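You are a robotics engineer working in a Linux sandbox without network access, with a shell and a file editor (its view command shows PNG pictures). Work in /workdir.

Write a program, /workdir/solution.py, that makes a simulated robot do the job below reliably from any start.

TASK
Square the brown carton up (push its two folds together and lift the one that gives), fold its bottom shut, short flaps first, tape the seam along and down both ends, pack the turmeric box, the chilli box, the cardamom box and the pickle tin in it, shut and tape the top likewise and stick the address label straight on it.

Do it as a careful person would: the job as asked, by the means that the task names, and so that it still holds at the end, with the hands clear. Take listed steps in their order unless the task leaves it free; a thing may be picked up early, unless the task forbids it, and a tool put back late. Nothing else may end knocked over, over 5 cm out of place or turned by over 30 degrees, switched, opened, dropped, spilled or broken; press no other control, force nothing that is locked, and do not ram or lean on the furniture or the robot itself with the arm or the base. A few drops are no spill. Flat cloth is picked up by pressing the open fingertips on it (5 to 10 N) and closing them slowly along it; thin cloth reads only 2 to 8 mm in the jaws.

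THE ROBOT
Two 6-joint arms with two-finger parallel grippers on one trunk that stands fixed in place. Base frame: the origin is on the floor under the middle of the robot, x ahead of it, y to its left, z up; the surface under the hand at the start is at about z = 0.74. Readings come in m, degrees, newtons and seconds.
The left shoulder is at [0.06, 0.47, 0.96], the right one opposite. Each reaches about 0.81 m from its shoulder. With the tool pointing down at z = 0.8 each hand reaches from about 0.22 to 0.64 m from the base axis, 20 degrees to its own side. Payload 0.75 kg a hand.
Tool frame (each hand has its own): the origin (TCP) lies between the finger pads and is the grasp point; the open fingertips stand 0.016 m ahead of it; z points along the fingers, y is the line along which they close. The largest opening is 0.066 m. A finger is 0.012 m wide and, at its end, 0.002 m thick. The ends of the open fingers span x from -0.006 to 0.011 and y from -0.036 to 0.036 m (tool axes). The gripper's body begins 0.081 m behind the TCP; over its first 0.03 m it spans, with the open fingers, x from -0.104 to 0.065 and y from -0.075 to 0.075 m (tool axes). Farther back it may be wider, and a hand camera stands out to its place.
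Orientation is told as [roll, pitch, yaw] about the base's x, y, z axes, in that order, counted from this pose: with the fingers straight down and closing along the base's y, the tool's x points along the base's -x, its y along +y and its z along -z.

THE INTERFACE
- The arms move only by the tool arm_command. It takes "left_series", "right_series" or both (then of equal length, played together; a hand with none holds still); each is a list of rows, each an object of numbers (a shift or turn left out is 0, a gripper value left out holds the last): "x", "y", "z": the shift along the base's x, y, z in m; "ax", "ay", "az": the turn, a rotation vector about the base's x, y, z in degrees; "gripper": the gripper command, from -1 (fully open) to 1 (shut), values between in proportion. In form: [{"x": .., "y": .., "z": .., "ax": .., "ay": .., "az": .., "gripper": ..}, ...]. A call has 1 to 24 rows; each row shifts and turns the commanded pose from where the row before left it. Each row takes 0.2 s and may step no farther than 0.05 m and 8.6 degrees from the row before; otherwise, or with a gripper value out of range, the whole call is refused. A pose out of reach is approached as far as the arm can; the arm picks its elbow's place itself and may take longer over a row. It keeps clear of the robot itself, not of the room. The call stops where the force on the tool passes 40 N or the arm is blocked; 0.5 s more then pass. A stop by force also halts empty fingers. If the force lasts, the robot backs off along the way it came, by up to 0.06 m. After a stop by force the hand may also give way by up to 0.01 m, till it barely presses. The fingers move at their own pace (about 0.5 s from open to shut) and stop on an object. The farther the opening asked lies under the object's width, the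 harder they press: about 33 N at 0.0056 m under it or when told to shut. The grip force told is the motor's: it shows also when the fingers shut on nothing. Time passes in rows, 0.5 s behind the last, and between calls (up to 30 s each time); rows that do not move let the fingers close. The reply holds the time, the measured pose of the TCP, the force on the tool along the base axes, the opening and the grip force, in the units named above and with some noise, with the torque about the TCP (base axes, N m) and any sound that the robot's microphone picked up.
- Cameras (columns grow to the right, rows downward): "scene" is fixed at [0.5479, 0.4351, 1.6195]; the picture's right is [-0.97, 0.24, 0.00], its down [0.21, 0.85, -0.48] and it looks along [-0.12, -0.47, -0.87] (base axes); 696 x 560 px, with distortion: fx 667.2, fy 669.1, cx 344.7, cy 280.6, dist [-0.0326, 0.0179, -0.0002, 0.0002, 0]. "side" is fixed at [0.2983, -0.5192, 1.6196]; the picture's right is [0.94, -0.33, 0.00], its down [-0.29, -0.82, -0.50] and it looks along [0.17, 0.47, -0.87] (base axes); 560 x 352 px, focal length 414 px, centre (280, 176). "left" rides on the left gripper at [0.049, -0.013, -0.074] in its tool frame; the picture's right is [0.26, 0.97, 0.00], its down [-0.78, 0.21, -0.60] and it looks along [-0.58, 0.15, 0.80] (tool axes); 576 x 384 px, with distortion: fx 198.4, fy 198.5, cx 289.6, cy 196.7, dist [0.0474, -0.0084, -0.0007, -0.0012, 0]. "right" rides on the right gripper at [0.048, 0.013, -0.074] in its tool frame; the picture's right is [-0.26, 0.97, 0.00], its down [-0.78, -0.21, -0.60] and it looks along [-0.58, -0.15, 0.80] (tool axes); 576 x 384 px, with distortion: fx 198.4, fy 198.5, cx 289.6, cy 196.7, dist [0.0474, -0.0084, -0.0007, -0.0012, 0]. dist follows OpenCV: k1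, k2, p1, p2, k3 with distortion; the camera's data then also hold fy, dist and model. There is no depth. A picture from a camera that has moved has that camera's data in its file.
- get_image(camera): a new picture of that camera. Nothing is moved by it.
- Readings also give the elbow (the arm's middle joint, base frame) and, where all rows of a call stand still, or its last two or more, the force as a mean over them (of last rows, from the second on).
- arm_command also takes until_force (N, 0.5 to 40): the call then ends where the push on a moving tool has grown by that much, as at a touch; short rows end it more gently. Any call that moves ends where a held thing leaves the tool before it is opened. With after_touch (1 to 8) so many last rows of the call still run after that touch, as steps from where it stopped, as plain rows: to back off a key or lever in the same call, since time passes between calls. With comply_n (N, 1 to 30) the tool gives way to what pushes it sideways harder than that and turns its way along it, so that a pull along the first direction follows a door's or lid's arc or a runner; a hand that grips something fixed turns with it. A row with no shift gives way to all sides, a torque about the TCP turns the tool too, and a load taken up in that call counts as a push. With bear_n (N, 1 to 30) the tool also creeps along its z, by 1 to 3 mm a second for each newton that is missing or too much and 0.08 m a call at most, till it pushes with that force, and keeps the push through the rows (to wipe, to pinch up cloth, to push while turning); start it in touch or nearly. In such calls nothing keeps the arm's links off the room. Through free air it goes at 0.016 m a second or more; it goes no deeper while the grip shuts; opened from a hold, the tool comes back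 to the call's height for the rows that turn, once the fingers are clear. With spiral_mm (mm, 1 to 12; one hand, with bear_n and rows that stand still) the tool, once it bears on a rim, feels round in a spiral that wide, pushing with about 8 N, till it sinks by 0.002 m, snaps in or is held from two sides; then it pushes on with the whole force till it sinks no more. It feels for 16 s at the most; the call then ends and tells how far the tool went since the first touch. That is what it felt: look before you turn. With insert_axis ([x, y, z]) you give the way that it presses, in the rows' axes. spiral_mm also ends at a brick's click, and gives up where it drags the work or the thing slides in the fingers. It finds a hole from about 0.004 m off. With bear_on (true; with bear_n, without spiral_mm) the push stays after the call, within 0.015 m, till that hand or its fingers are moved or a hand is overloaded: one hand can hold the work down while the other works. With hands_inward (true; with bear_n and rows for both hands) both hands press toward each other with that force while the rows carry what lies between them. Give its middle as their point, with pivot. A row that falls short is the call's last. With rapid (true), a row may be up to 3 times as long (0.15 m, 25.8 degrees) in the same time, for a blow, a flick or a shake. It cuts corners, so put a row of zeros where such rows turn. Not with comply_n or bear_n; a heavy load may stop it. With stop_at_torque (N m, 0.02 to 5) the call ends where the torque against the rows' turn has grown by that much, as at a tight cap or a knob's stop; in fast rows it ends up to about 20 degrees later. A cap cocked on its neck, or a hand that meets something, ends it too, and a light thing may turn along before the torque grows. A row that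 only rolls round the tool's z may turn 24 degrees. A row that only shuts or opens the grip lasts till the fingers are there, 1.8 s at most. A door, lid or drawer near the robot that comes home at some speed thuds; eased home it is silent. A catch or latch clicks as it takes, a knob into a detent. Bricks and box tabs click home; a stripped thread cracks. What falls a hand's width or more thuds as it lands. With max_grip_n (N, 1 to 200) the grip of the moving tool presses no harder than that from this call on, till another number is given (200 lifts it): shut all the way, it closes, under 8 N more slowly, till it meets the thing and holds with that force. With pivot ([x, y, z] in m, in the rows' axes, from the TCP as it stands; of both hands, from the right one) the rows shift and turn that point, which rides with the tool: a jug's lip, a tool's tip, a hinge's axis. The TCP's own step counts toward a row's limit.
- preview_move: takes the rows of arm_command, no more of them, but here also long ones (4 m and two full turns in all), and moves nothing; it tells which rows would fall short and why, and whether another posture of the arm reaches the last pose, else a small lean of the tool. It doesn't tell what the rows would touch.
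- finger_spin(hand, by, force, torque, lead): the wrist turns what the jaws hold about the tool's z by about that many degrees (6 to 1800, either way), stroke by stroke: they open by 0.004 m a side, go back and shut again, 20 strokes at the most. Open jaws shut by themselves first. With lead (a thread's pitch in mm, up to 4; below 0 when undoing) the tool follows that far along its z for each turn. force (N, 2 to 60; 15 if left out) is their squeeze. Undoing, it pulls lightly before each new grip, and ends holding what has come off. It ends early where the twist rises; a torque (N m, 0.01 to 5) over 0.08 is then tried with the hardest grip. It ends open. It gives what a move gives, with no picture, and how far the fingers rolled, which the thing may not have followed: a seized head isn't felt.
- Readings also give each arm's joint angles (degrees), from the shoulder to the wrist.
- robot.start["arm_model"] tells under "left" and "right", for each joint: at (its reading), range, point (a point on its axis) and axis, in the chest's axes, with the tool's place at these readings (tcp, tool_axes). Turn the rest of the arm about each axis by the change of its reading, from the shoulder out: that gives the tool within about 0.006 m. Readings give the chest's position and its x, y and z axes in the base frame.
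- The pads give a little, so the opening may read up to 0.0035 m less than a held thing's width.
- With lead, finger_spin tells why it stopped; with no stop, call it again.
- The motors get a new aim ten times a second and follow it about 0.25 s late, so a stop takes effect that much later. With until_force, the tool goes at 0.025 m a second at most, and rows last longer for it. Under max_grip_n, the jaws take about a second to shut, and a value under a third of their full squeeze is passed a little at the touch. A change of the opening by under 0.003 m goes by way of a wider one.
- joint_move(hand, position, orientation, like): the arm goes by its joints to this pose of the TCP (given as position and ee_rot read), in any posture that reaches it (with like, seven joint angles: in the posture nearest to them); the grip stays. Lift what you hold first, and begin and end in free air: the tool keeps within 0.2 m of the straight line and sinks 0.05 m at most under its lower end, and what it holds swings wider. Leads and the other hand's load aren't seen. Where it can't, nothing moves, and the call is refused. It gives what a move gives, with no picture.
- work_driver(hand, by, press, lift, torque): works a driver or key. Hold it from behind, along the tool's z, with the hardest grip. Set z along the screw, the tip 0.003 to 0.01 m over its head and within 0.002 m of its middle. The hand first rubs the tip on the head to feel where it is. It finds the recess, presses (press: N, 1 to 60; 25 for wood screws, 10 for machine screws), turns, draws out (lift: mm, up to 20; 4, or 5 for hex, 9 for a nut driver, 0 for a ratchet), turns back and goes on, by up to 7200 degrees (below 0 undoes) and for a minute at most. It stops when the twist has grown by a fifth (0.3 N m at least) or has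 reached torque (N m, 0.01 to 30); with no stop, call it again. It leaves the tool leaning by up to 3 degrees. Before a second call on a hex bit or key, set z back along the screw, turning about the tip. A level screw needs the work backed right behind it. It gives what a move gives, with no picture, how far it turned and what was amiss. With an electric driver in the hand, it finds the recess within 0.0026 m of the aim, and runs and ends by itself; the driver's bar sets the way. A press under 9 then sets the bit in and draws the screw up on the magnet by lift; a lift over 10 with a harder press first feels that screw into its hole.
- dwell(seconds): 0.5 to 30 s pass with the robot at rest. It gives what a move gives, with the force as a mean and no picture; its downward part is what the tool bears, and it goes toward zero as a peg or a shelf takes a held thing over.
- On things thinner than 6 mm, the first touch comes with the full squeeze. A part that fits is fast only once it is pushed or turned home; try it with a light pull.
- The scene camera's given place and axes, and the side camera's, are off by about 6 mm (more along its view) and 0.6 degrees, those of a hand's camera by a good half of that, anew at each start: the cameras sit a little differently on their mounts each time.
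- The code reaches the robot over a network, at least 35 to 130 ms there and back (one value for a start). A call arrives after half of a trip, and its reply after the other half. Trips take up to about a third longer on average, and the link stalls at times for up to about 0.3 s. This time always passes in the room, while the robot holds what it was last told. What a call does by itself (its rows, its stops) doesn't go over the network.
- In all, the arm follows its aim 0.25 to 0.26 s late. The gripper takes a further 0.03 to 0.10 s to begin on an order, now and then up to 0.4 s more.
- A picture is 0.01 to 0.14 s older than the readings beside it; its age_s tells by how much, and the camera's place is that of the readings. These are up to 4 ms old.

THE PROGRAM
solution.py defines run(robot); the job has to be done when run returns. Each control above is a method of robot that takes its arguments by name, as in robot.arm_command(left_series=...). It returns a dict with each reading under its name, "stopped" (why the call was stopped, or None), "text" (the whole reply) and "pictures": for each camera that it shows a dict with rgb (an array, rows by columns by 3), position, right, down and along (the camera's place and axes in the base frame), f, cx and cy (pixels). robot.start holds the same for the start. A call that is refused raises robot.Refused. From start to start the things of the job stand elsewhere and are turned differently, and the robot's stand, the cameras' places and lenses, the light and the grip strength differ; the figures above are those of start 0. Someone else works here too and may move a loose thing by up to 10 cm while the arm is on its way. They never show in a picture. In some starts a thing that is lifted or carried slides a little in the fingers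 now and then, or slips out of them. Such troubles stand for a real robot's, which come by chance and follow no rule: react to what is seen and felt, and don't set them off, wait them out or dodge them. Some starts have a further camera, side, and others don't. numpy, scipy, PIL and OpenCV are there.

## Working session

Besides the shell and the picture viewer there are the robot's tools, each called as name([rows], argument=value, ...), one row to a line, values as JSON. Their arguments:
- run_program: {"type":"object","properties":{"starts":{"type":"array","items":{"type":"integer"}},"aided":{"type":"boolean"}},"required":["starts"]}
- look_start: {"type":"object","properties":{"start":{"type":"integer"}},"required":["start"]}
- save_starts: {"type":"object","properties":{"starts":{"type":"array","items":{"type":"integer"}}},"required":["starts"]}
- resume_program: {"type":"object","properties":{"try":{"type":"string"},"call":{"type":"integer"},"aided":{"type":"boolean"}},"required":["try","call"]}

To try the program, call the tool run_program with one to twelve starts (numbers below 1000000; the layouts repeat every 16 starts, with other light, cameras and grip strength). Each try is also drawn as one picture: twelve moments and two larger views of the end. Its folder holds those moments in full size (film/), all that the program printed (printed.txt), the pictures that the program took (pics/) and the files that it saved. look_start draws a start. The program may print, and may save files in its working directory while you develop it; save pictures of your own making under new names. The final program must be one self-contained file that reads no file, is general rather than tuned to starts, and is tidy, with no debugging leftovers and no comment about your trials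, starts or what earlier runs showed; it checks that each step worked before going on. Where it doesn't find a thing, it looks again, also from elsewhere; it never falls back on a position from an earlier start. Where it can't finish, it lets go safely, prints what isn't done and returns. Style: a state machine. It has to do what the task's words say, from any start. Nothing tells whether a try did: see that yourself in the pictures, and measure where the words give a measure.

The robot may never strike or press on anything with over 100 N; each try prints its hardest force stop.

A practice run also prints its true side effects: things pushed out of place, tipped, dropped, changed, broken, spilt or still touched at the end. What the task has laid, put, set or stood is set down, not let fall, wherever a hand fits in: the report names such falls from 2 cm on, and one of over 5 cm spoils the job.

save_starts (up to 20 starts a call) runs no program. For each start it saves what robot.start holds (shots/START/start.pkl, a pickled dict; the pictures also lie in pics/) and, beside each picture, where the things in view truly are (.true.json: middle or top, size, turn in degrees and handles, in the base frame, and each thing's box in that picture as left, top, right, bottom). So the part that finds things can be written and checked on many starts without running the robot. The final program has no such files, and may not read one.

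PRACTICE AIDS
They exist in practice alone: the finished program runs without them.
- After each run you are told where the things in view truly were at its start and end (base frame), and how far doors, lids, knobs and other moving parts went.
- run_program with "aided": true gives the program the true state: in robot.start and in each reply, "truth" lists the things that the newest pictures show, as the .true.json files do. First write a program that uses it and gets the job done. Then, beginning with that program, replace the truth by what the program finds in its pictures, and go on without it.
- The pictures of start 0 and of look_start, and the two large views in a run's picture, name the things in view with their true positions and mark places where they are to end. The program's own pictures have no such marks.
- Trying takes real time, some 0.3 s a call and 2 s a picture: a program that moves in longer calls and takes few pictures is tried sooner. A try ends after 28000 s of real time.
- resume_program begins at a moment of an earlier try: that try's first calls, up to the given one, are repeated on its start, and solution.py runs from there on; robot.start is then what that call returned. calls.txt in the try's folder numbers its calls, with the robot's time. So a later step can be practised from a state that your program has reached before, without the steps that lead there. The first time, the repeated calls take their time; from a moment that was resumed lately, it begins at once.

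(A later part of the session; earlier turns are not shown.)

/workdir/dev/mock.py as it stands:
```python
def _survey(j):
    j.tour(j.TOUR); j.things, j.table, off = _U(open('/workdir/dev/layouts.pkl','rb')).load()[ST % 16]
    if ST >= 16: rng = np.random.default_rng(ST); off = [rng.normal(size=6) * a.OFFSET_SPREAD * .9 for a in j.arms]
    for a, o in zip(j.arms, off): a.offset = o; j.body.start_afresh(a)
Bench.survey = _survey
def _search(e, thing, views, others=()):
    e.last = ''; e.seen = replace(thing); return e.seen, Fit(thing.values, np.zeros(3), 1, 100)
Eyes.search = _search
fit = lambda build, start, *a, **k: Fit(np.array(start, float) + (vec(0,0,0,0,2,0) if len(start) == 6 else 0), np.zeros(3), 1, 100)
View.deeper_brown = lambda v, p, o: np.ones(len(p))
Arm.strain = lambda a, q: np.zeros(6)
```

```bash
cd /workdir && sed -n 330,600p src/60_job.py; cat src/70_states.py
```

```text
        c.flaps[flap] = 70
        return [goal for goal in folding[::-1] if abs(goal.axes[2, 0]) < cos(35)]

    def fold_long_flaps(self):
        """Fold both in, till the left hand holds them down, a finger on each."""
        body, c = self.body, self.carton
        self.crease_long_flap(self.right)
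        if self.left.push.any():
            body.move(left=[self.left.by(UP * 0.025), Goal(c.at(0.16, 0.04, 0.06))], step=0.02)
        body.move(left=self.crease_long_flap(self.left))
        body.move(left=Goal(opening=0.025))
        body.move(left=self.left.back(0.06))
        c.flaps[[0, 3]] = 88, 36
        arc = [Goal(c.at(0.08, 0.055 - 0.056 * sin(a), 0.006 + 0.056 * cos(a)), leaning(-c.along, 42), WIDE)
               for a in (25, 40, 55, 72)]
        body.approach(self.left, [[arc[0].shifted(UP * 0.05)] + arc])
        body.move(left=arc, step=0.008)
        body.move(right=Goal(opening=0.012))
        body.move(right=self.right.by(-c.along * 0.045), step=0.012)
        body.move(left=Goal(c.at(0.08, 0, -0.012)), step=0.008)
        c.flaps[:] = 89, 91, 85, 85
        self.see("carton")
        if c.flaps[2:].min() < 70:
            raise Trouble("the long flaps are not down")

    def turn_over(self):
        """Take the carton by its ends, roll it over in the air and stand it on its bottom for packing."""
        c, new = self.carton, self.packing_place

        def plan(arm):
            goal, roll = partial(self.at_end, arm), 90 + arm.sign * 90
            first, last = c.at(0, 0, -0.068), new.at(0, 0, 0.068 - c.DEPTH)
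            high, tilt = (c.foot + new.foot) / 2 + UP * 0.21, 66 - arm.sign * 11
            yield ([goal(first, c.along, tilt, roll, gap) for gap in (0.03, 1e-4, 0)]
                   + [goal(first + UP * 0.03, c.along, tilt + 5, roll)]
                   + [goal(high, new.along, 90, roll - rolled) for rolled in (0, 90, 180)]
                   + [goal(last + UP * up, new.along, 45 + up * 100, roll - 180, gap)
                      for up, gap in ((0.05, 0), (0, 0), (0, 0.02))])
        self.carry_carton(plan, new)


# ---------------------------------------------------------------- the tape

class TapeWork(Bench):
    """Taking the tape gun, drawing it along the seam and putting it back."""
    # Postures with its nose down; held any flatter, its weight turns it in the jaws.
    HANGING = vec(0, -5, 102, -88, 105, 97), vec(0, -15, 112, -78, -30, 78)

    @staticmethod
    def wrist_for_gun(q):
        return q[4] > 0 and q[5] > 0

    def gun_grips(self, gun):
        """Ways down to the gun's handle, and up again with its nose trailing on the table till it hangs."""
        first = gun.frame.at(gun.GRIP)
        last = vec(0.39, min(first[1], -0.55), first[2])
        for aside in range(0, 25, 4):
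            yaw, path = gun.yaw + aside, []
            for a in range(0, 73, 12):
                nose = heading(yaw + (bearing(last - self.right.shoulder) + 73 - yaw) * (a / 72) ** 1.5)
                path.append(Goal(first + (last - first) * min(a / 48, 1) + UP * (0.197 * sin(a) - 0.02 * (1 - cos(a))),
                                 tool_axes(-nose * sin(a + 4) - UP * cos(a + 4), nose)))
            yield [Goal(first + UP * 0.07, path[0].axes, 0.05)] + path + [Goal(path[-1].place + UP * 0.06)]

    def take_gun(self):
        body, arm, gun = self.body, self.right, self.things["gun"]
        arm.point = NONE
        path = self.reach_one("gun", arm, partial(self.gun_grips, gun), fitting=self.wrist_for_gun)
        body.move(right=path[1], step=0.012)
        body.move(right=Goal(opening=0))
        if not 0.015 < arm.width < 0.03:
            raise Trouble("the tape gun is not in the jaws")
        self.gun_home = self.gun_home or replace(gun)
        jaws = gun.in_jaws(np.zeros(6))
        arm.hold(self.things.pop("gun"), gun.WEIGHT / 2, [(*jaws.at(ball[:3]), ball[3]) for ball in gun.BALLS])
        body.move(right=path[2:], step=0.02)
        arm.weight = gun.WEIGHT
        for q in self.HANGING:
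            body.swing(arm, q)

    def put_gun_back(self):
        body, arm = self.body, self.right
        for q in self.HANGING[::-1] if arm.aim[4] < 0 else ():
            body.swing(arm, q)
        arm.point = NONE
        chosen = body.choose(arm, self.gun_grips(self.gun_home), "carton", self.wrist_for_gun)
        if not chosen:
            raise Trouble("the tape gun's place is out of reach")
        path, q = chosen
        body.swing(arm, plan_lines({arm: path}, {arm: q})[-1][arm][0])
        body.correct(arm)
        body.move(right=[goal.shifted(UP * 0.01) for goal in path[-2:0:-1]], step=0.015)
        arm.hold(None)
        self.things["gun"], self.gun_home = self.gun_home, None
        body.move(right=path[1], step=0.004)
        body.move(right=Goal(opening=0.05))
        body.move(right=path[0], step=0.02)
        arm.point = FINGERTIP

    def see_gun_in_hand(self):
        """The gun's frame in tool axes."""
        gun, hand = self.right.held, self.right.hand
        found = fit(lambda values: gun.solids(hand.carrying(gun.in_jaws(values))), np.zeros(6),
                    (0.006, 0.001, 0.004, 1, 6, 1), self.eyes.look(*self.arms), (0.02, 0.015, 0.01, 0.005, 0.003))
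        if found.support < 0.25 or self.right.width < 0.015:
            raise Trouble("the tape gun does not sit in the jaws")
        return gun.in_jaws(found.values)

    def draw_tape(self):
        """Roll up the right end, along the seam and down the left end, and cut; the left hand makes way."""
        body, c, jaws = self.body, self.carton, self.see_gun_in_hand()
        self.right.point = jaws.at(Gun.ROLLER)

        def roller(along, up, lean, push_along=0.0, push_up=0.0):
            nose = -UP * cos(lean) - c.along * sin(lean)
            axes = np.column_stack([nose, np.cross(-c.across, nose), -c.across])
            return Goal(c.at(along, 0, up), axes @ jaws.axes.T, None, c.along * push_along + UP * push_up)

        def strokes():
            return ([roller(-0.165, -0.04, -8), roller(-0.136, -0.04, -8, 6), roller(-0.136, -0.008, -8, 6, 1),
                     roller(-0.134, 0.014, -8, 5, 1), roller(-0.125, 0.03, -8, 2), roller(-0.108, 0.03, -8),
                     roller(-0.106, 0.018, -8), roller(-0.1, 0.018, -8, 1, -7)],
                    [roller(-0.01, 0.018, -8, 1, -7), roller(0.09, 0.018, 0, 1, -7)],
                    [roller(0.124, 0.018, 5, 2, -7), roller(0.14, 0.02, 12, 2), roller(0.17, 0.02, 25),
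                     roller(0.17, 0.004, 50), roller(0.152, -0.006, 52), roller(0.136, -0.008, 52, -6, -2),
                     roller(0.136, -0.032, 52, -6, -3)],
                    [roller(0.14, -0.036, 38), roller(0.16, -0.05, 14), roller(0.19, -0.055, 14), roller(0.195, 0.06, 20)])
        self.reach_one("carton", self.right, lambda: [sum(strokes(), [])])
        rising, along, falling, cutting = strokes()
        body.move(right=rising[1:5], step=0.005)
        body.move(right=rising[5:], step=0.005)
        if self.right.now.place[2] < c.rim + 0.006:
            raise Trouble("the roller slid off the edge")
        body.move(right=along[0], step=0.008)
        on = Goal(c.at(0.075, 0.064, 0.011))
        aside = self.left.first_possible(
            [Goal(c.at(0.085, 0, 0.03)), Goal(c.at(0.1, 0.068, 0.035), leaning(-heading(c.yaw + slant), 63), 0.01),
             on.shifted(UP * 0.009), on.pushing(-UP * 10), Goal(c.at(0.06, 0.064, 0))] for slant in range(48, 75, 4))
        body.move(left=aside[:2])
        body.correct(self.left)
        body.move(left=aside[2:4], step=0.01)
        body.move(right=along[1], step=0.008)
        body.move(right=falling, step=0.006)
        body.move(right=cutting, step=0.012)
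        c.flaps[:] = 90
        body.move(left=self.left.back(0.1))
        body.rest(self.left)

    def tape_gaps(self):
        """Look at both ends and the seam; gives the places that show bare card where the tape belongs."""
        c = self.carton
        for arm in self.arms:
            self.body.approach(arm, [[Goal(c.at(-arm.sign * 0.13, 0, 0.07), leaning(arm.sign * c.along, tilt), WIDE)]
                                     for tilt in (45, 35, 55)])
        views = self.eyes.look(*self.arms)
        if self.update("carton", views) is None or not c.taped:
            raise Trouble("the tape does not hold the flaps")
        top, end = c.STEP + c.BOARD / 2, (c.LENGTH + c.BOARD) / 2
        places = {"the right end": ([(-end, up) for up in np.linspace(-0.028, -0.006, 6)], -c.along),
                  "the left end": ([(end, up) for up in np.linspace(-0.028, -0.006, 6)], c.along),
                  "the seam": ([(along, top) for along in np.linspace(-0.11, 0.11, 18)], UP)}
        gaps = []
        for name, (spots, outwards) in places.items():
            points = np.array([[c.at(along, across, up) for across in (-0.05, -0.01, 0.01, 0.05)] for along, up in spots])
            deeper = np.array([view.deeper_brown(points, outwards) for view in views])
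            if np.sum(np.fmax.reduce(deeper) < 0.07) > len(spots) / 6:
                gaps.append(name)
        return gaps


# ---------------------------------------------------------------- the label

class LabelWork(Bench):
    """Taking the label from the feeder and sticking it on the near top flap."""

    @staticmethod
    def label_grip(middle, yaw, skew, side, back, up):
        """The fingers, nearly level, on the free end of a label that lies flat at `middle`."""
        return Goal(middle - heading(yaw) * (0.043 + back) + UP * up,
                    tool_axes(heading(yaw + skew) * cos(15) - UP * sin(15), heading(yaw + skew + 90 * side)))

    def label_spot(self, along=0.0):
        return self.carton.at(along, -0.041, Carton.STEP + Carton.BOARD / 2)

    def laying(self, hold):
        """The hand's way down with the label, and away from it."""
        return [self.label_grip(self.label_spot(), self.carton.yaw - 90, *hold, back, up) for back, up in
                ((-0.011, 0.08), (-0.011, 0.048), (-0.005, 0.03), (-0.002, 0.016), (0.038, 0.016), (0.07, 0.056))]

    def take_label(self):
        body, arm, feeder = self.body, self.left, self.things["feeder"]

        def plan(hold):
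            way = [self.label_grip(feeder.foot + UP * feeder.HEIGHT, feeder.yaw, *hold, back, up)
                   for back, up in ((0.035, 0), (0, 0), (0.015, 0.012), (0.04, 0.07))]
            return [[way[0]._replace(opening=0.03)] + way[1:]]
        holds = [(skew, side) for skew in (0, -20, 20, -35) for side in (1, -1)]
        rooms = [arm.room_along(plan(hold)[0], self.obstacles("feeder", "table"), 0)
                 if body.choose(arm, [self.laying(hold)], "carton") else -1 for hold in holds]
        hold = holds[np.argmax(np.minimum(rooms, 0.008))]
        towards = heading(bearing(feeder.foot - arm.shoulder))
        self.reach_one("feeder", arm, lambda: [[Goal(feeder.foot + UP * 0.17 - towards * back, leaning(towards, 35), WIDE)]
                                               for back in (0.04, 0.08)])
        path = body.approach(arm, plan(hold), "feeder")
        body.move(left=path[1], step=0.008)
        body.move(left=Goal(opening=0))
        body.move(left=path[2:], step=0.008)
        arm.hold("label", 0.0, (0, 0, 0.075, 0.04))
        self.grip = hold

    def see_label(self, root, yaw, spread):
        """Fit the label's shift, droop and turn about a point near its free end."""
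        def build(values):
            axes = about_z(yaw + values[4]) @ about_y(values[3])
            return [("paper", Box(root + values[:3] + axes[:, 0] * 0.043, axes, Feeder.LABEL / 2))]
        return fit(build, np.zeros(5), spread, self.eyes.look(self.right), (0.03, 0.016, 0.008, 0.004))

    def stick_label(self, hold):
        """Lay it down, hold it with the right hand while the left lets go, and press it on; gives how askew it is."""
        body, c = self.body, self.carton

        def dab(along):
            on = Goal(self.label_spot(along), leaning(c.along, 15), 0.05)
            return [on.shifted(UP * 0.015), on, on.pushing(-UP * 8)]
        watching = Goal(self.label_spot(-0.06) + UP * 0.16, leaning(c.along, 35), WIDE)
        body.approach(self.right, [[watching]])
        laying = self.reach_one("carton", self.left, lambda: [self.laying(hold)])
        seen = self.see_label(self.left.now.place, c.yaw - 90, (0.005, 0.005, 0.003, 15, 8))
        if seen.support < 0.3:
            self.left.hold(None)
            raise Trouble("the label is not in the jaws")
        if seen.sure:
            laying = [Goal(goal.place - seen.values[:3] * vec(1, 1, 0), about_z(-seen.values[4]) @ goal.axes)
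                      for goal in laying]
        body.move(left=laying[:-2], step=0.005)
        body.approach(self.right, [[dab(-0.03)[0].shifted(UP * 0.03)] + dab(-0.03)])
        body.move(right=dab(-0.03), step=0.008)
        self.left.hold(None)
        body.move(left=Goal(opening=0.012))
        body.move(left=laying[-2], step=0.004)
        body.move(left=laying[-1])
        lifted = dab(-0.03)[0]
        for along in (-0.048, -0.012, 0.008, 0.028, 0.048):
            body.move(right=[lifted] + dab(along), step=0.01)
            lifted = dab(along)[0]
        body.move(right=[lifted, watching.shifted(-UP * 0.06)])
        body.rest(self.left)
        self.see("carton")
        seen = self.see_label(self.label_spot(0.043), c.yaw - 90, (0.015, 0.015, 0.001, 1, 10))
        return abs(seen.values[4]) if seen.sure else None


# ---------------------------------------------------------------- the states

class Job(GoodsWork, CartonWork, TapeWork, LabelWork):
    """The state machine: each state does one step, checks it and gives the next state."""
    STEPS = ("square the carton", "shut and tape the bottom", "pack the goods", "shut and tape the top",
             "stick the label on straight")

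    def __init__(self, robot):
        super().__init__(robot)
        self.done = 0  # of the steps
        self.grip = self.gun_home = None
        self.stuck = set()  # goods for which no other place was found

    def find_things(self):
        self.survey()
        return self.make_room

    def make_room(self):
        site, in_the_way = self.squaring_site()
        if in_the_way:
            if not self.park(in_the_way, self.goods_keep_out(site)):
                if in_the_way[0].name in self.stuck:
                    raise Trouble("the %s cannot be moved out of the way" % in_the_way[0].name)
                self.stuck.update(good.name for good in in_the_way)
        elif site is not self.carton:
            self.body.rest(self.left)
            self.drag_flat(site)
        else:
            return self.square_up
        return self.make_room

    def square_up(self):
        corner = self.carton.corner
        if corner < 9:
            self.open_flat()
        else:
            self.reach_both(lambda arm: [[self.at_folds(self.carton.corner, 0.018, gap)[arm is self.right]
                                          for gap in (0.03, 0)]])
        self.bend_square(40 if corner < 9 else corner)
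        return self.stand if self.carton.corner > 55 else self.square_up

    def stand(self):
        self.stand_up()
        return self.place_carton

    def place_carton(self):
        c, place = self.carton, self.work_place
        self.done = max(self.done, 1)
        if norm(c.foot - place.foot) < 0.016 and abs(c.yaw - place.yaw) < 5 and abs(c.corner - 90.5) < 3:
            return self.shut
        self.shift_carton(place)
        return self.place_carton

    def shut(self):
        if self.carton.flaps[2:].max() < 20:
            self.fold_short_flaps()
        self.fold_long_flaps()
        return self.tape

    def hold_shut(self):
        c = self.carton
        self.body.rest(self.right)
        way = self.reach_one("carton", self.left, lambda: [[Goal(c.at(0.08, 0, up), leaning(-c.along, 42), WIDE)
                                                            for up in (0.06, -0.012)]])
        self.body.move(left=way[1], step=0.008)
        return self.tape

    def tape(self):
        self.take_gun()
        self.draw_tape()
        self.put_gun_back()
        return self.check_tape

    def check_tape(self):
        gaps = self.tape_gaps()
        if gaps:
            print("No tape on %s." % " and ".join(gaps))
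            return self.hold_shut
        self.done += 1
        return self.label if self.carton.upright else self.turn

    def turn(self):
        self.turn_over()
        self.body.rest(self.left)
        return self.pack

    def pack(self):
        """The two large boxes go to the left end, the other two goods to the middle."""
        goods, count = sorted(self.goods, key=lambda good: good.y), len(GOODS) - len(self.goods)
        if not goods:
            self.done = 3
            return self.place_carton
        c, place = self.carton, self.packing_place
        if norm(c.foot - place.foot) > 0.045 or abs(c.yaw - place.yaw) > 14:
            self.shift_carton(place)
            return self.pack
        due = [good for good in goods if good.size.max() > 0.08 and count < 2] or goods
        hold, along = (Hold(28, behind=0.015), 0.057) if count < 2 else (Hold(10), -0.012)
        turned = next(filter(None, (self.packing_grip(good, hold) for good in due)), None)
        if turned:
            self.body.rest(self.left)
            if self.lift_good(self.right, turned, hold):
                self.put_inside(along, (-1) ** count)
        elif not self.hand_over(due, hold):
            keep_out = np.array([(self.carton.x - 0.03, 0.03, self.table.height, 0.05)]), due[0].boxes()
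            if not self.park([good for good in goods if good is not due[0] and self.in_the_way(good, keep_out, 0.028)],
                             keep_out):
                raise Trouble("the %s cannot be taken" % due[0].name)
        return self.pack

    def label(self):
        if not self.left.held:
            self.take_label()
        askew = self.stick_label(self.grip)
        if askew is not None and askew < 8:
            self.done = 5
        self.body.rest(self.right)
        return None

    def let_go(self, keep=()):
        """Put down what the hands hold, and take them clear."""
        body = self.body
        body.take(body.robot.dwell(seconds=0.5))
        for arm in self.arms[::-1]:
            held = arm.held
            if isinstance(held, Thing) and arm.width < 0.012:
                self.things[getattr(held, "name", "gun")] = replace(held, x=arm.hand.place[0], y=arm.hand.place[1])
            elif isinstance(held, Gun):
                away = unit((arm.now.place - self.carton.foot) * vec(1, 1, 0)) * 0.03
                body.move_one(arm, arm.first_possible([[arm.by(away), arm.by(away + UP * 0.1)], [Goal()]]), may_stop=True)
                self.put_gun_back()
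            elif isinstance(held, Good):
                body.move_one(arm, arm.first_possible([[arm.by(UP * up)] for up in (0.2, 0.1, 0)]), may_stop=True)
                self.put_down(arm, held)
            if held not in keep:
                arm.hold(None)
                arm.point = FINGERTIP
                body.move_one(arm, Goal(arm.goal.place, None, min(arm.width + 0.02, WIDE)), may_stop=True)
            if np.abs(arm.aim - body.REST).max() > 10:
                body.move_one(arm, arm.first_possible([[arm.back(far)] for far in (0.07, 0.03, 0)]), step=0.015,
                              may_stop=True)
        body.rest(*self.arms)

    def recover(self):
        """Come clear, see how things stand, and go on from there."""
        self.let_go(keep=("label",))
        if not self.things:
            return self.find_things
        lost, c = self.look_round(), self.carton
        if "carton" in lost:
            raise Trouble("the carton was not found")
        if isinstance(c, Flat):
            return self.stand if c.corner > 55 else self.square_up if c.corner > 9 else self.make_room
        for good in self.goods:
            if c.upright and c.patch()[1].distance(good.foot + UP * 0.02) < 0:
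                del self.things[good.name]
        if self.done == 2:
            return self.pack if c.upright else self.turn
        if self.done == 4:
            return self.label
        return self.check_tape if c.taped else self.place_carton


def run(robot):
    job, visits = Job(robot), Counter()
    state = job.find_things
    while state:
        visits[state] += 1
        if visits[state] > (20 if state in (job.make_room, job.pack) else 8):
            break
        try:
            state = state()
        except (Trouble, robot.Refused) as trouble:
            print("Trouble in %s: %s." % (state.__name__, trouble))
            state = job.recover
    if state:
        try:
            job.let_go()
        except (Trouble, robot.Refused) as trouble:
            print("The hands are not clear: %s." % trouble)
    print("Not done: %s." % "; ".join(job.STEPS[job.done:]) if job.done < len(job.STEPS) else "The job is done.")
```

```bash
cd /workdir; cat dev/shim.py; cat dev/b.sh; cat dev/J.py
```

```text
# ======================= DEV ONLY
import pickle, base64, json, time, traceback, sys, functools
np.set_printoptions(precision=4, suppress=True, linewidth=170)
LOG = open('log.txt', 'w'); CALL0 = 0; JOB = None; STOP = lambda job, name, n: False
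def log(*a): print(*a, file=LOG); LOG.flush()
def mm(v): return '(' + ' '.join('%d' % round(x * 1000) for x in v) + ')'
def ii(v): return '[' + ' '.join('%d' % round(x) for x in v) + ']'
class Rec:
    def __init__(s, r): s._r = r; s.start = r.start; s.Refused = r.Refused; s.n = 0; s.truth = {}; s.last = r.start
    def __getattr__(s, n):
        def f(**k):
            t0 = s.last.get('t', 0); o = getattr(s._r, n)(**k); s.n += 1
            if 'left_position' in o: s.last = o
            rows = len(k.get('left_series') or k.get('right_series') or [])
            if o.get('stopped') or (rows and o['t'] - t0 < .2 * rows): log('  !!', n, s.n + CALL0, o.get('t'), str(o.get('stopped'))[:150], '|', '' if o.get('stopped') else o['text'][-350:].replace('\n', ' '))
            if o.get('heard'): log('  heard', s.n + CALL0, str(o['heard'])[:200])
            for t in o.get('truth') or []: s.truth[t['name']] = t
            if n == 'get_image' and 'DRY' not in globals():
                with open('shots.pkl', 'ab') as fh: pickle.dump(dict(call=s.n + CALL0, camera=k['camera'], pic={a: (cv2.imencode('.png', b)[1] if a == 'rgb' else b) for a, b in o['pictures'][k['camera']].items()}, truth=o.get('truth'), read={a: b for a, b in s.last.items() if 'joint' in a or 'width' in a or a == 't'}), fh)
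            return o
        return f
def call(): return JOB.body.robot.n + CALL0
def brief(t):
    return '%s %s yaw %.1f' % (type(t).__name__, mm(t.foot[:2]), t.yaw) + (' corner %.1f flaps %s' % (t.corner, ii(t.flaps)) if isinstance(t, Carton) else ' corner %.1f' % t.corner if isinstance(t, Tube) else '')
def true_text(name):
    th = JOB.body.robot.truth; s = ''
    if name == 'carton':
        for n in sorted(th):
            if 'now' in th[n] and 'carton' in n and ('wall' not in n or 'left' in n) and abs(th[n]['now']) > 2: s += ' %s=%d' % (''.join(w[0] for w in n.split()[2:]), th[n]['now'])
    t = th.get({'carton': 'brown carton', 'gun': 'red tape gun', 'feeder': 'address label'}.get(name, name))
    JOB.body.robot.truth = {}
    return (' | true %s y%s t%s' % (mm(t['centre']), t.get('yaw'), t.get('tilt')) if t else '') + s
def patch(cls, name):
    def deco(f):
        old = getattr(cls, name)
        @functools.wraps(old)
        def new(self, *a, **k): return f(lambda: old(self, *a, **k), self, *a, **k)
        setattr(cls, name, new)
    return deco
def caller():
    return next((f'{f.name}:{f.lineno}' for f in traceback.extract_stack()[::-1] if f.name not in ('caller', 'new', '_', '<lambda>', 'move', 'move_one', 'move_both', 'reach', 'reach_one', 'reach_both', '<dictcomp>', 'see', 'approach', '<listcomp>')), '')
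@patch(Body, 'move')
def _(do, b, left=None, right=None, **k):
    who = caller()
    try: return do()
    finally:
        if not who.startswith('correct'):
            log('   m', call(), who, *['| %s %s e%s F%s w%.1f q5=%d' % (a.name[0], mm(a.now.place), mm(a.now.place - a.goal.place), ii(b.robot.last[a.name + '_ft_force']), a.width * 1000, a.reading[4]) for a, p in zip(b.arms, (left, right)) if p is not None])
@patch(Body, 'approach')
def _(do, b, arm, *a, **k):
    t = b.time; r = do(); log('   a', call(), caller(), arm.name[0], mm(arm.now.place), 'e' + mm(arm.now.place - arm.goal.place), ii(arm.reading), '%.1fs' % (b.time - t)); return r
@patch(Eyes, 'search')
def _(do, e, thing, *a, **k):
    t = time.process_time(); seen, f = do(); e.last = 'sup %.2f n %d doubt %s cpu %.1f' % (f.support, f.count, mm(f.doubt[:2] * 10), time.process_time() - t); e.seen = seen
    if JOB and not JOB.things: log('  found', getattr(seen, 'name', ''), brief(seen), e.last)
    return seen, f
@patch(Bench, 'update')
def _(do, j, name, views):
    r = do(); log('  see', call(), name, 'NOT SURE' if r is None else 'moved %.1f' % (r * 1000), brief(j.eyes.seen), j.eyes.last, true_text(name)); return r
for _n in ('see_gun_in_hand', 'see_label', 'tape_gaps', 'squaring_site', 'take_label'):
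    @patch(Job, _n)
    def _(do, j, *a, _n=_n, **k):
        t = time.process_time(); r = do()
        log('  ' + _n, call(), {'see_gun_in_hand': lambda: (mm(r.at(Gun.ROLLER)), ii(rotvec(r.axes @ np.diag([1, -1, -1])))), 'squaring_site': lambda: (brief(r[0]), [g.name for g in r[1]])}.get(_n, lambda: r)(), 'cpu %.1f' % (time.process_time() - t)); return r
class _U(pickle.Unpickler):
    def find_class(s, m, n): return globals()[n] if n in globals() and not m.startswith(('numpy', 'builtins', 'collections', 'scipy')) else super().find_class(m, n)
class Halt(Exception): pass
SEEN = Counter()
for _n in [n for n in vars(Job) if callable(getattr(Job, n)) and n[0] != '_' and n not in ('park', 'let_go', 'see_gun_in_hand', 'see_label', 'tape_gaps', 'squaring_site', 'take_label')]:
    @patch(Job, _n)
    def _(do, j, _n=_n):
        global FIRST
        if FIRST: name, FIRST = FIRST, None; return getattr(j, name)
        r = j.body.robot; SEEN[_n] += 1; log('==', _n, 'call', call(), 't', j.body.time, 'cpu %.0f' % time.process_time())
        c = call(); j.body.robot = None; pickle.dump((c, j, {k: v for k, v in r.last.items() if k not in ('pictures', 'truth')}, _n), open('ck_%d.pkl' % c, 'wb')); j.body.robot = r
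        if STOP(j, _n, SEEN[_n]): raise Halt
        try: return do()
        except Exception as e: log('  XX', repr(e), [f'{f.name}:{f.lineno}' for f in traceback.extract_tb(e.__traceback__) if f.name not in ('new', '_', '<lambda>')]); raise
        finally:
            if _n == 'find_things': log('  table', mm(j.table), [a.offset.round(1) for a in j.arms], *['\n    %s %s' % (n, brief(t)) for n, t in j.things.items()])
FIRST = None; _run, _Job = run, Job
def run(robot):
    global CALL0, JOB, FIRST
    import io, types
    m = types.ModuleType(__name__); m.__dict__.update(globals()); sys.modules.setdefault(__name__, m); sys.modules[__name__].__dict__.update(globals())
    robot = Rec(robot)
    if 'left_position' not in robot.start: robot.start = robot.last = robot.dwell(seconds=.5)
    if robot.start['t'] > 1:
        q = lambda d: vec(*d['left_joint angles'], *d['right_joint angles'], d['t'] / 10)
        CALL0, JOB, _, FIRST = min((_U(io.BytesIO(base64.b64decode(v))).load() for v in RESUME), key=lambda a: norm(q(a[2]) - q(robot.start)))
        JOB.body.robot = robot; JOB.body.take(robot.start)
        for a in JOB.arms: a.__dict__ = dict(Arm(a.name).__dict__, **a.__dict__)
        robot.start = dict(robot.start, pictures={}); JOB.__dict__ = dict(Job(robot).__dict__, **JOB.__dict__)
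    else: JOB = Job(robot)
    Job.__new__ = lambda *a: JOB; Job.__init__ = lambda *a: None
    try: _run(robot)
    except Halt: print('halted')
    log('== END call', call(), 't', JOB.body.time)
#!/bin/bash
# b.sh 'python tail' [run_dir:call ...] : builds solution.py = src + shim + tail (+ embedded checkpoints)
cd /workdir; X=$1; shift; cat src/*.py dev/shim.py > solution.py; if [ -f "$X" ]; then cat $X; else echo "$X"; fi >> solution.py
python3 - "$@" >> solution.py <<'P'
import sys,base64
print('RESUME =',[base64.b64encode(open('/workdir/runs/%s/ck_%s.pkl'%tuple(a.split(':')),'rb').read()).decode() for a in sys.argv[1:]])
P
python3 -m py_compile solution.py
exec(open('/workdir/dev/V.py').read())
def job_of(s):
    class R: start=start_of(s); Refused=Exception
    global JOB
    JOB=j=Job(Rec(R)); j.things,j.table,off=_U(open('/workdir/dev/layouts.pkl','rb')).load()[s%16]
    for a,o in zip(j.arms,off): a.offset=o; a.aim=Body.REST
    return j
def ck(run,c=None):
    global JOB
    fs=sorted(glob.glob(f'/workdir/runs/{run}/ck_*.pkl'),key=lambda f:int(f.split('ck_')[1][:-4])); f=fs[-1] if c is None else f'/workdir/runs/{run}/ck_{c}.pkl'
    JOB=j=_U(open(f,'rb')).load()[1]; return j
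def views_of(run,j,a,b):
    o=[]
    for s in shots(run):
        if a<=s['call']<=b:
            for arm in j.arms: arm.reading=np.delete(np.asarray(s['read'][arm.name+'_joint angles'],float),2); arm.width=s['read'][arm.name+'_gripper_width']
            v=View(j.eyes.cameras[s['camera']],s['pic']); v.call=s['call']; v.truth={t['name']:t for t in s['truth'] or []}; o.append(v)
    return o
def logline(run,pat): return [l for l in open(f'/workdir/runs/{run}/log.txt') if pat in l]
def ck_after(run,c):
    cs=sorted(int(f.split('ck_')[1][:-4]) for f in glob.glob(f'/workdir/runs/{run}/ck_*.pkl')); return ck(run,next((k for k in cs if k>=c),cs[-1]))
def faces(run,c,px=1000):
    """rectified right end | top | left end from the views up to call c"""
    j=ck_after(run,c); V=views_of(run,j,c-len(j.eyes.cameras)+1,c); C=j.carton; e=(C.LENGTH+C.BOARD)/2; T=np.arange(-.07,.07,1/px); o=[]
    for P,n in (([(-e,u) for u in np.arange(-.09,.004,1/px)],-C.along),([(a,.006) for a in np.arange(-e,e,1/px)],UP),([(e,u) for u in np.arange(.004,-.09,-1/px)],C.along)):
        G=np.array([C.at(a,0,u) for a,u in P])[None]+T[:,None,None]*C.across
        v=max(V,key=lambda v:unit(v.place-G.mean((0,1)))@n*v.holds(v.project(G)).mean()); im=v.colours(v.project(G)); o+=[im*150/np.median(im[...,0]),np.full((len(T),3,3),255.)]
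    return np.hstack(o)
```

```bash
cd /workdir && for s in 1 4 5 11; do echo "--- $s"; grep -n "draw_tape\|heard\|see_gun" runs/054_start$s/log.txt | cut -c1-130 | head -24; done; grep -n "heard\|deeper\|def " dev/mock.py dev/dry2.py | head -40
```

```text
--- 1
126:  see_gun_in_hand 224 ('(191 32 -7)', '[-1 -1 0]') cpu 0.1
127:   a 226 draw_tape:1676 r (500 -334 881) e(0 2 -1) [-4 3 126 -43 -47 45] 2.7s
129:   m 231 draw_tape:1678 | r (477 -291 957) e(-2 11 5) F[2 0 -9] w21.7 q5=-32
130:  heard 232 rip
131:   m 232 draw_tape:1679 | r (472 -283 943) e(6 -2 3) F[3 -3 9] w21.7 q5=-31
132:  heard 233 rip, rip, rip
133:   m 233 draw_tape:1682 | r (422 -210 943) e(2 -6 4) F[6 -1 2] w21.7 q5=-24
134:   m 234 draw_tape:1687 | l (418 -74 956) e(-4 0 -1) F[-9 8 2] w9.8 q5=55
135:   m 236 draw_tape:1689 | l (434 -95 935) e(3 3 2) F[6 -5 13] w9.8 q5=54
136:  heard 237 rip, rip, rip
137:   m 237 draw_tape:1690 | r (374 -119 943) e(5 -2 3) F[-1 -6 5] w21.7 q5=-33
138:  heard 238 rip
139:  heard 239 rip
140:   m 239 draw_tape:1691 | r (364 -102 894) e(18 -24 4) F[-1 3 1] w25.5 q5=-58
141:  heard 240 snap
142:   m 240 draw_tape:1692 | r (320 -32 983) e(5 -4 1) F[2 1 -8] w22.7 q5=-48
143:   m 241 draw_tape:1694 | l (451 -9 983) e(2 1 5) F[11 -8 -1] w9.8 q5=61
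165:  see_gun_in_hand 290 ('(193 32 -7)', '[-1 -1 0]') cpu 0.1
166:   a 293 draw_tape:1676 r (500 -335 886) e(1 -1 4) [-4 1 127 -42 -46 45] 3.3s
168:   a 298 draw_tape:1676 r (504 -338 882) e(1 -1 1) [-5 3 126 -44 -47 46] 1.9s
169:  heard 299 rip, rip
170:   m 299 draw_tape:1678 | r (481 -292 958) e(-2 11 6) F[1 -1 -10] w21.7 q5=-33
171:   m 300 draw_tape:1679 | r (475 -283 942) e(5 -1 3) F[6 -2 7] w21.6 q5=-31
172:  heard 301 rip, rip, rip
--- 4
118:  see_gun_in_hand 213 ('(190 35 -3)', '[-1 -2 0]') cpu 0.1
119:   a 216 draw_tape:1676 r (495 -346 881) e(-1 -2 -1) [-3 -1 129 -40 -44 42] 4.0s
121:   a 221 draw_tape:1676 r (495 -346 881) e(-1 -1 -1) [-3 -1 129 -40 -44 42] 2.3s
122:   m 222 draw_tape:1678 | r (475 -301 954) e(-2 8 2) F[1 -3 -10] w22.6 q5=-30
123:   m 223 draw_tape:1679 | r (467 -306 922) e(1 -19 -17) F[2 -4 -2] w23.0 q5=-27
124:  XX Trouble('the roller slid off the edge') ['tape:1870', 'draw_tape:1681']
176:  see_gun_in_hand 342 ('(192 34 -1)', '[-1 -2 0]') cpu 0.1
177:   a 344 draw_tape:1676 r (517 -329 881) e(-1 -1 -1) [-2 4 122 -45 -43 47] 3.2s
179:   m 349 draw_tape:1678 | r (493 -282 955) e(-4 12 4) F[1 -1 -10] w22.1 q5=-31
180:  heard 350 rip
181:   m 350 draw_tape:1679 | r (487 -273 939) e(3 -1 -1) F[4 -1 6] w22.5 q5=-29
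182:  heard 351 rip, rip, rip
183:   m 351 draw_tape:1682 | r (437 -198 939) e(-2 -3 0) F[7 3 3] w22.5 q5=-22
184:   m 352 draw_tape:1687 | l (439 -64 953) e(-2 2 -4) F[-10 8 0] w10.0 q5=60
185:   m 355 draw_tape:1689 | l (447 -89 934) e(-3 0 1) F[3 -2 14] w10.0 q5=59
186:  heard 356 rip, rip, rip
187:   m 356 draw_tape:1690 | r (389 -109 942) e(2 0 2) F[-2 -6 2] w22.5 q5=-30
188:   m 358 draw_tape:1691 | r (382 -95 894) e(18 -25 4) F[-2 4 0] w25.6 q5=-57
189:  heard 359 snap
190:   m 359 draw_tape:1692 | r (340 -21 981) e(6 -2 -1) F[0 0 -10] w23.3 q5=-47
191:   m 360 draw_tape:1694 | l (464 -5 978) e(-4 -3 0) F[13 -9 -1] w10.0 q5=66
212:  see_gun_in_hand 411 ('(190 35 -1)', '[-1 -3 0]') cpu 0.1
213:   a 414 draw_tape:1676 r (518 -327 881) e(0 -1 0) [-1 4 122 -45 -43 46] 3.9s
215:   a 420 draw_tape:1676 r (518 -333 881) e(-2 -1 -1) [-2 5 122 -46 -44 47] 3.0s
--- 5
113:  see_gun_in_hand 215 ('(188 30 -19)', '[0 4 0]') cpu 0.1
114:   a 217 draw_tape:1676 r (495 -338 881) e(0 0 -1) [0 3 131 -39 -54 38] 3.3s
116:  heard 222 rip, rip
117:   m 222 draw_tape:1678 | r (472 -292 956) e(-3 11 3) F[1 -1 -11] w21.6 q5=-38
118:  heard 223 rip
119:   m 223 draw_tape:1679 | r (468 -280 941) e(4 1 1) F[7 0 7] w21.6 q5=-39
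120:  heard 224 rip, rip, rip
121:   m 224 draw_tape:1682 | r (418 -204 942) e(-2 -2 1) F[4 2 3] w21.6 q5=-34
122:   m 225 draw_tape:1687 | l (425 -71 957) e(-3 3 0) F[-10 8 0] w10.3 q5=62
123:   m 227 draw_tape:1689 | l (434 -98 934) e(-3 0 0) F[1 -1 14] w10.3 q5=61
124:  heard 228 rip, rip, rip
125:   m 228 draw_tape:1690 | r (374 -117 942) e(2 -2 1) F[0 -5 4] w21.6 q5=-42
126:  heard 229 rip, rip
127:  heard 230 rip
128:   m 230 draw_tape:1691 | r (363 -92 895) e(13 -18 5) F[-3 5 0] w24.3 q5=-60
129:  heard 231 snap
130:   m 231 draw_tape:1692 | r (327 -26 983) e(5 -4 0) F[1 0 -10] w23.2 q5=-52
131:   m 232 draw_tape:1694 | l (457 -13 983) e(-1 -2 3) F[12 -8 -1] w10.3 q5=68
308:  see_gun_in_hand 552 ('(190 30 -26)', '[-1 5 0]') cpu 0.1
309:   a 554 draw_tape:1676 r (486 -337 798) e(1 -1 -1) [1 16 137 -27 -71 23] 3.7s
311:  heard 559 rip, rip
312:   m 559 draw_tape:1678 | r (465 -291 873) e(-4 10 3) F[1 -1 -11] w19.4 q5=-55
313:  heard 560 rip
314:   m 560 draw_tape:1679 | r (461 -282 856) e(4 -4 -1) F[6 -1 8] w19.4 q5=-57
--- 11
90:  see_gun_in_hand 179 ('(192 30 2)', '[-1 -3 -1]') cpu 0.2
91:   a 181 draw_tape:1676 r (496 -331 884) e(1 0 0) [-2 0 127 -46 -46 47] 3.2s
93:   a 187 draw_tape:1676 r (494 -331 883) e(-1 0 -1) [-2 0 128 -45 -46 46] 3.3s
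94:  heard 188 rip, rip
95:   m 188 draw_tape:1678 | r (472 -283 958) e(-2 13 4) F[3 -2 -9] w23.3 q5=-31
96:  heard 189 rip
97:   m 189 draw_tape:1679 | r (465 -293 926) e(2 -18 -16) F[1 -3 0] w23.0 q5=-29
98:  XX Trouble('the roller slid off the edge') ['tape:1870', 'draw_tape:1681']
100:  heard 191 snap
126:  see_gun_in_hand 259 ('(192 30 -20)', '[-1 3 -1]') cpu 0.1
127:   a 261 draw_tape:1676 r (487 -314 883) e(0 2 -1) [1 2 130 -36 -53 37] 3.3s
129:   a 266 draw_tape:1676 r (493 -322 884) e(1 0 0) [0 2 130 -36 -53 38] 2.3s
130:  heard 267 rip, rip
131:   m 267 draw_tape:1678 | r (467 -277 957) e(-4 10 3) F[2 0 -10] w21.6 q5=-38
132:  heard 268 rip
133:   m 268 draw_tape:1679 | r (461 -267 944) e(3 -1 3) F[2 -1 8] w21.6 q5=-37
134:  heard 269 rip, rip, rip
135:   m 269 draw_tape:1682 | r (412 -193 943) e(1 -4 1) F[6 1 3] w21.6 q5=-34
136:   m 270 draw_tape:1687 | l (414 -63 961) e(1 -2 2) F[-8 8 2] w10.2 q5=54
137:   m 272 draw_tape:1689 | l (419 -85 936) e(-3 -1 1) F[4 -2 15] w10.2 q5=51
138:  heard 273 rip, rip, rip
139:   m 273 draw_tape:1690 | r (364 -107 944) e(5 -3 3) F[-2 -6 5] w21.6 q5=-42
140:  heard 274 rip
141:  heard 275 rip
dev/mock.py:1:def _survey(j):
dev/mock.py:6:def _search(e, thing, views, others=()):
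dev/mock.py:10:View.deeper_brown = lambda v, p, o: np.ones(len(p))
dev/dry2.py:8:    def __init__(s):
dev/dry2.py:15:    def arm_command(s,**k):
dev/dry2.py:33:    def joint_move(s,hand,like,**k):
dev/dry2.py:35:    def dwell(s,**k): return dict(s.L)
dev/dry2.py:36:    def get_image(s,**k): s.pics=getattr(s,'pics',0)+1; return {'pictures':s.start.get('pictures')}
```

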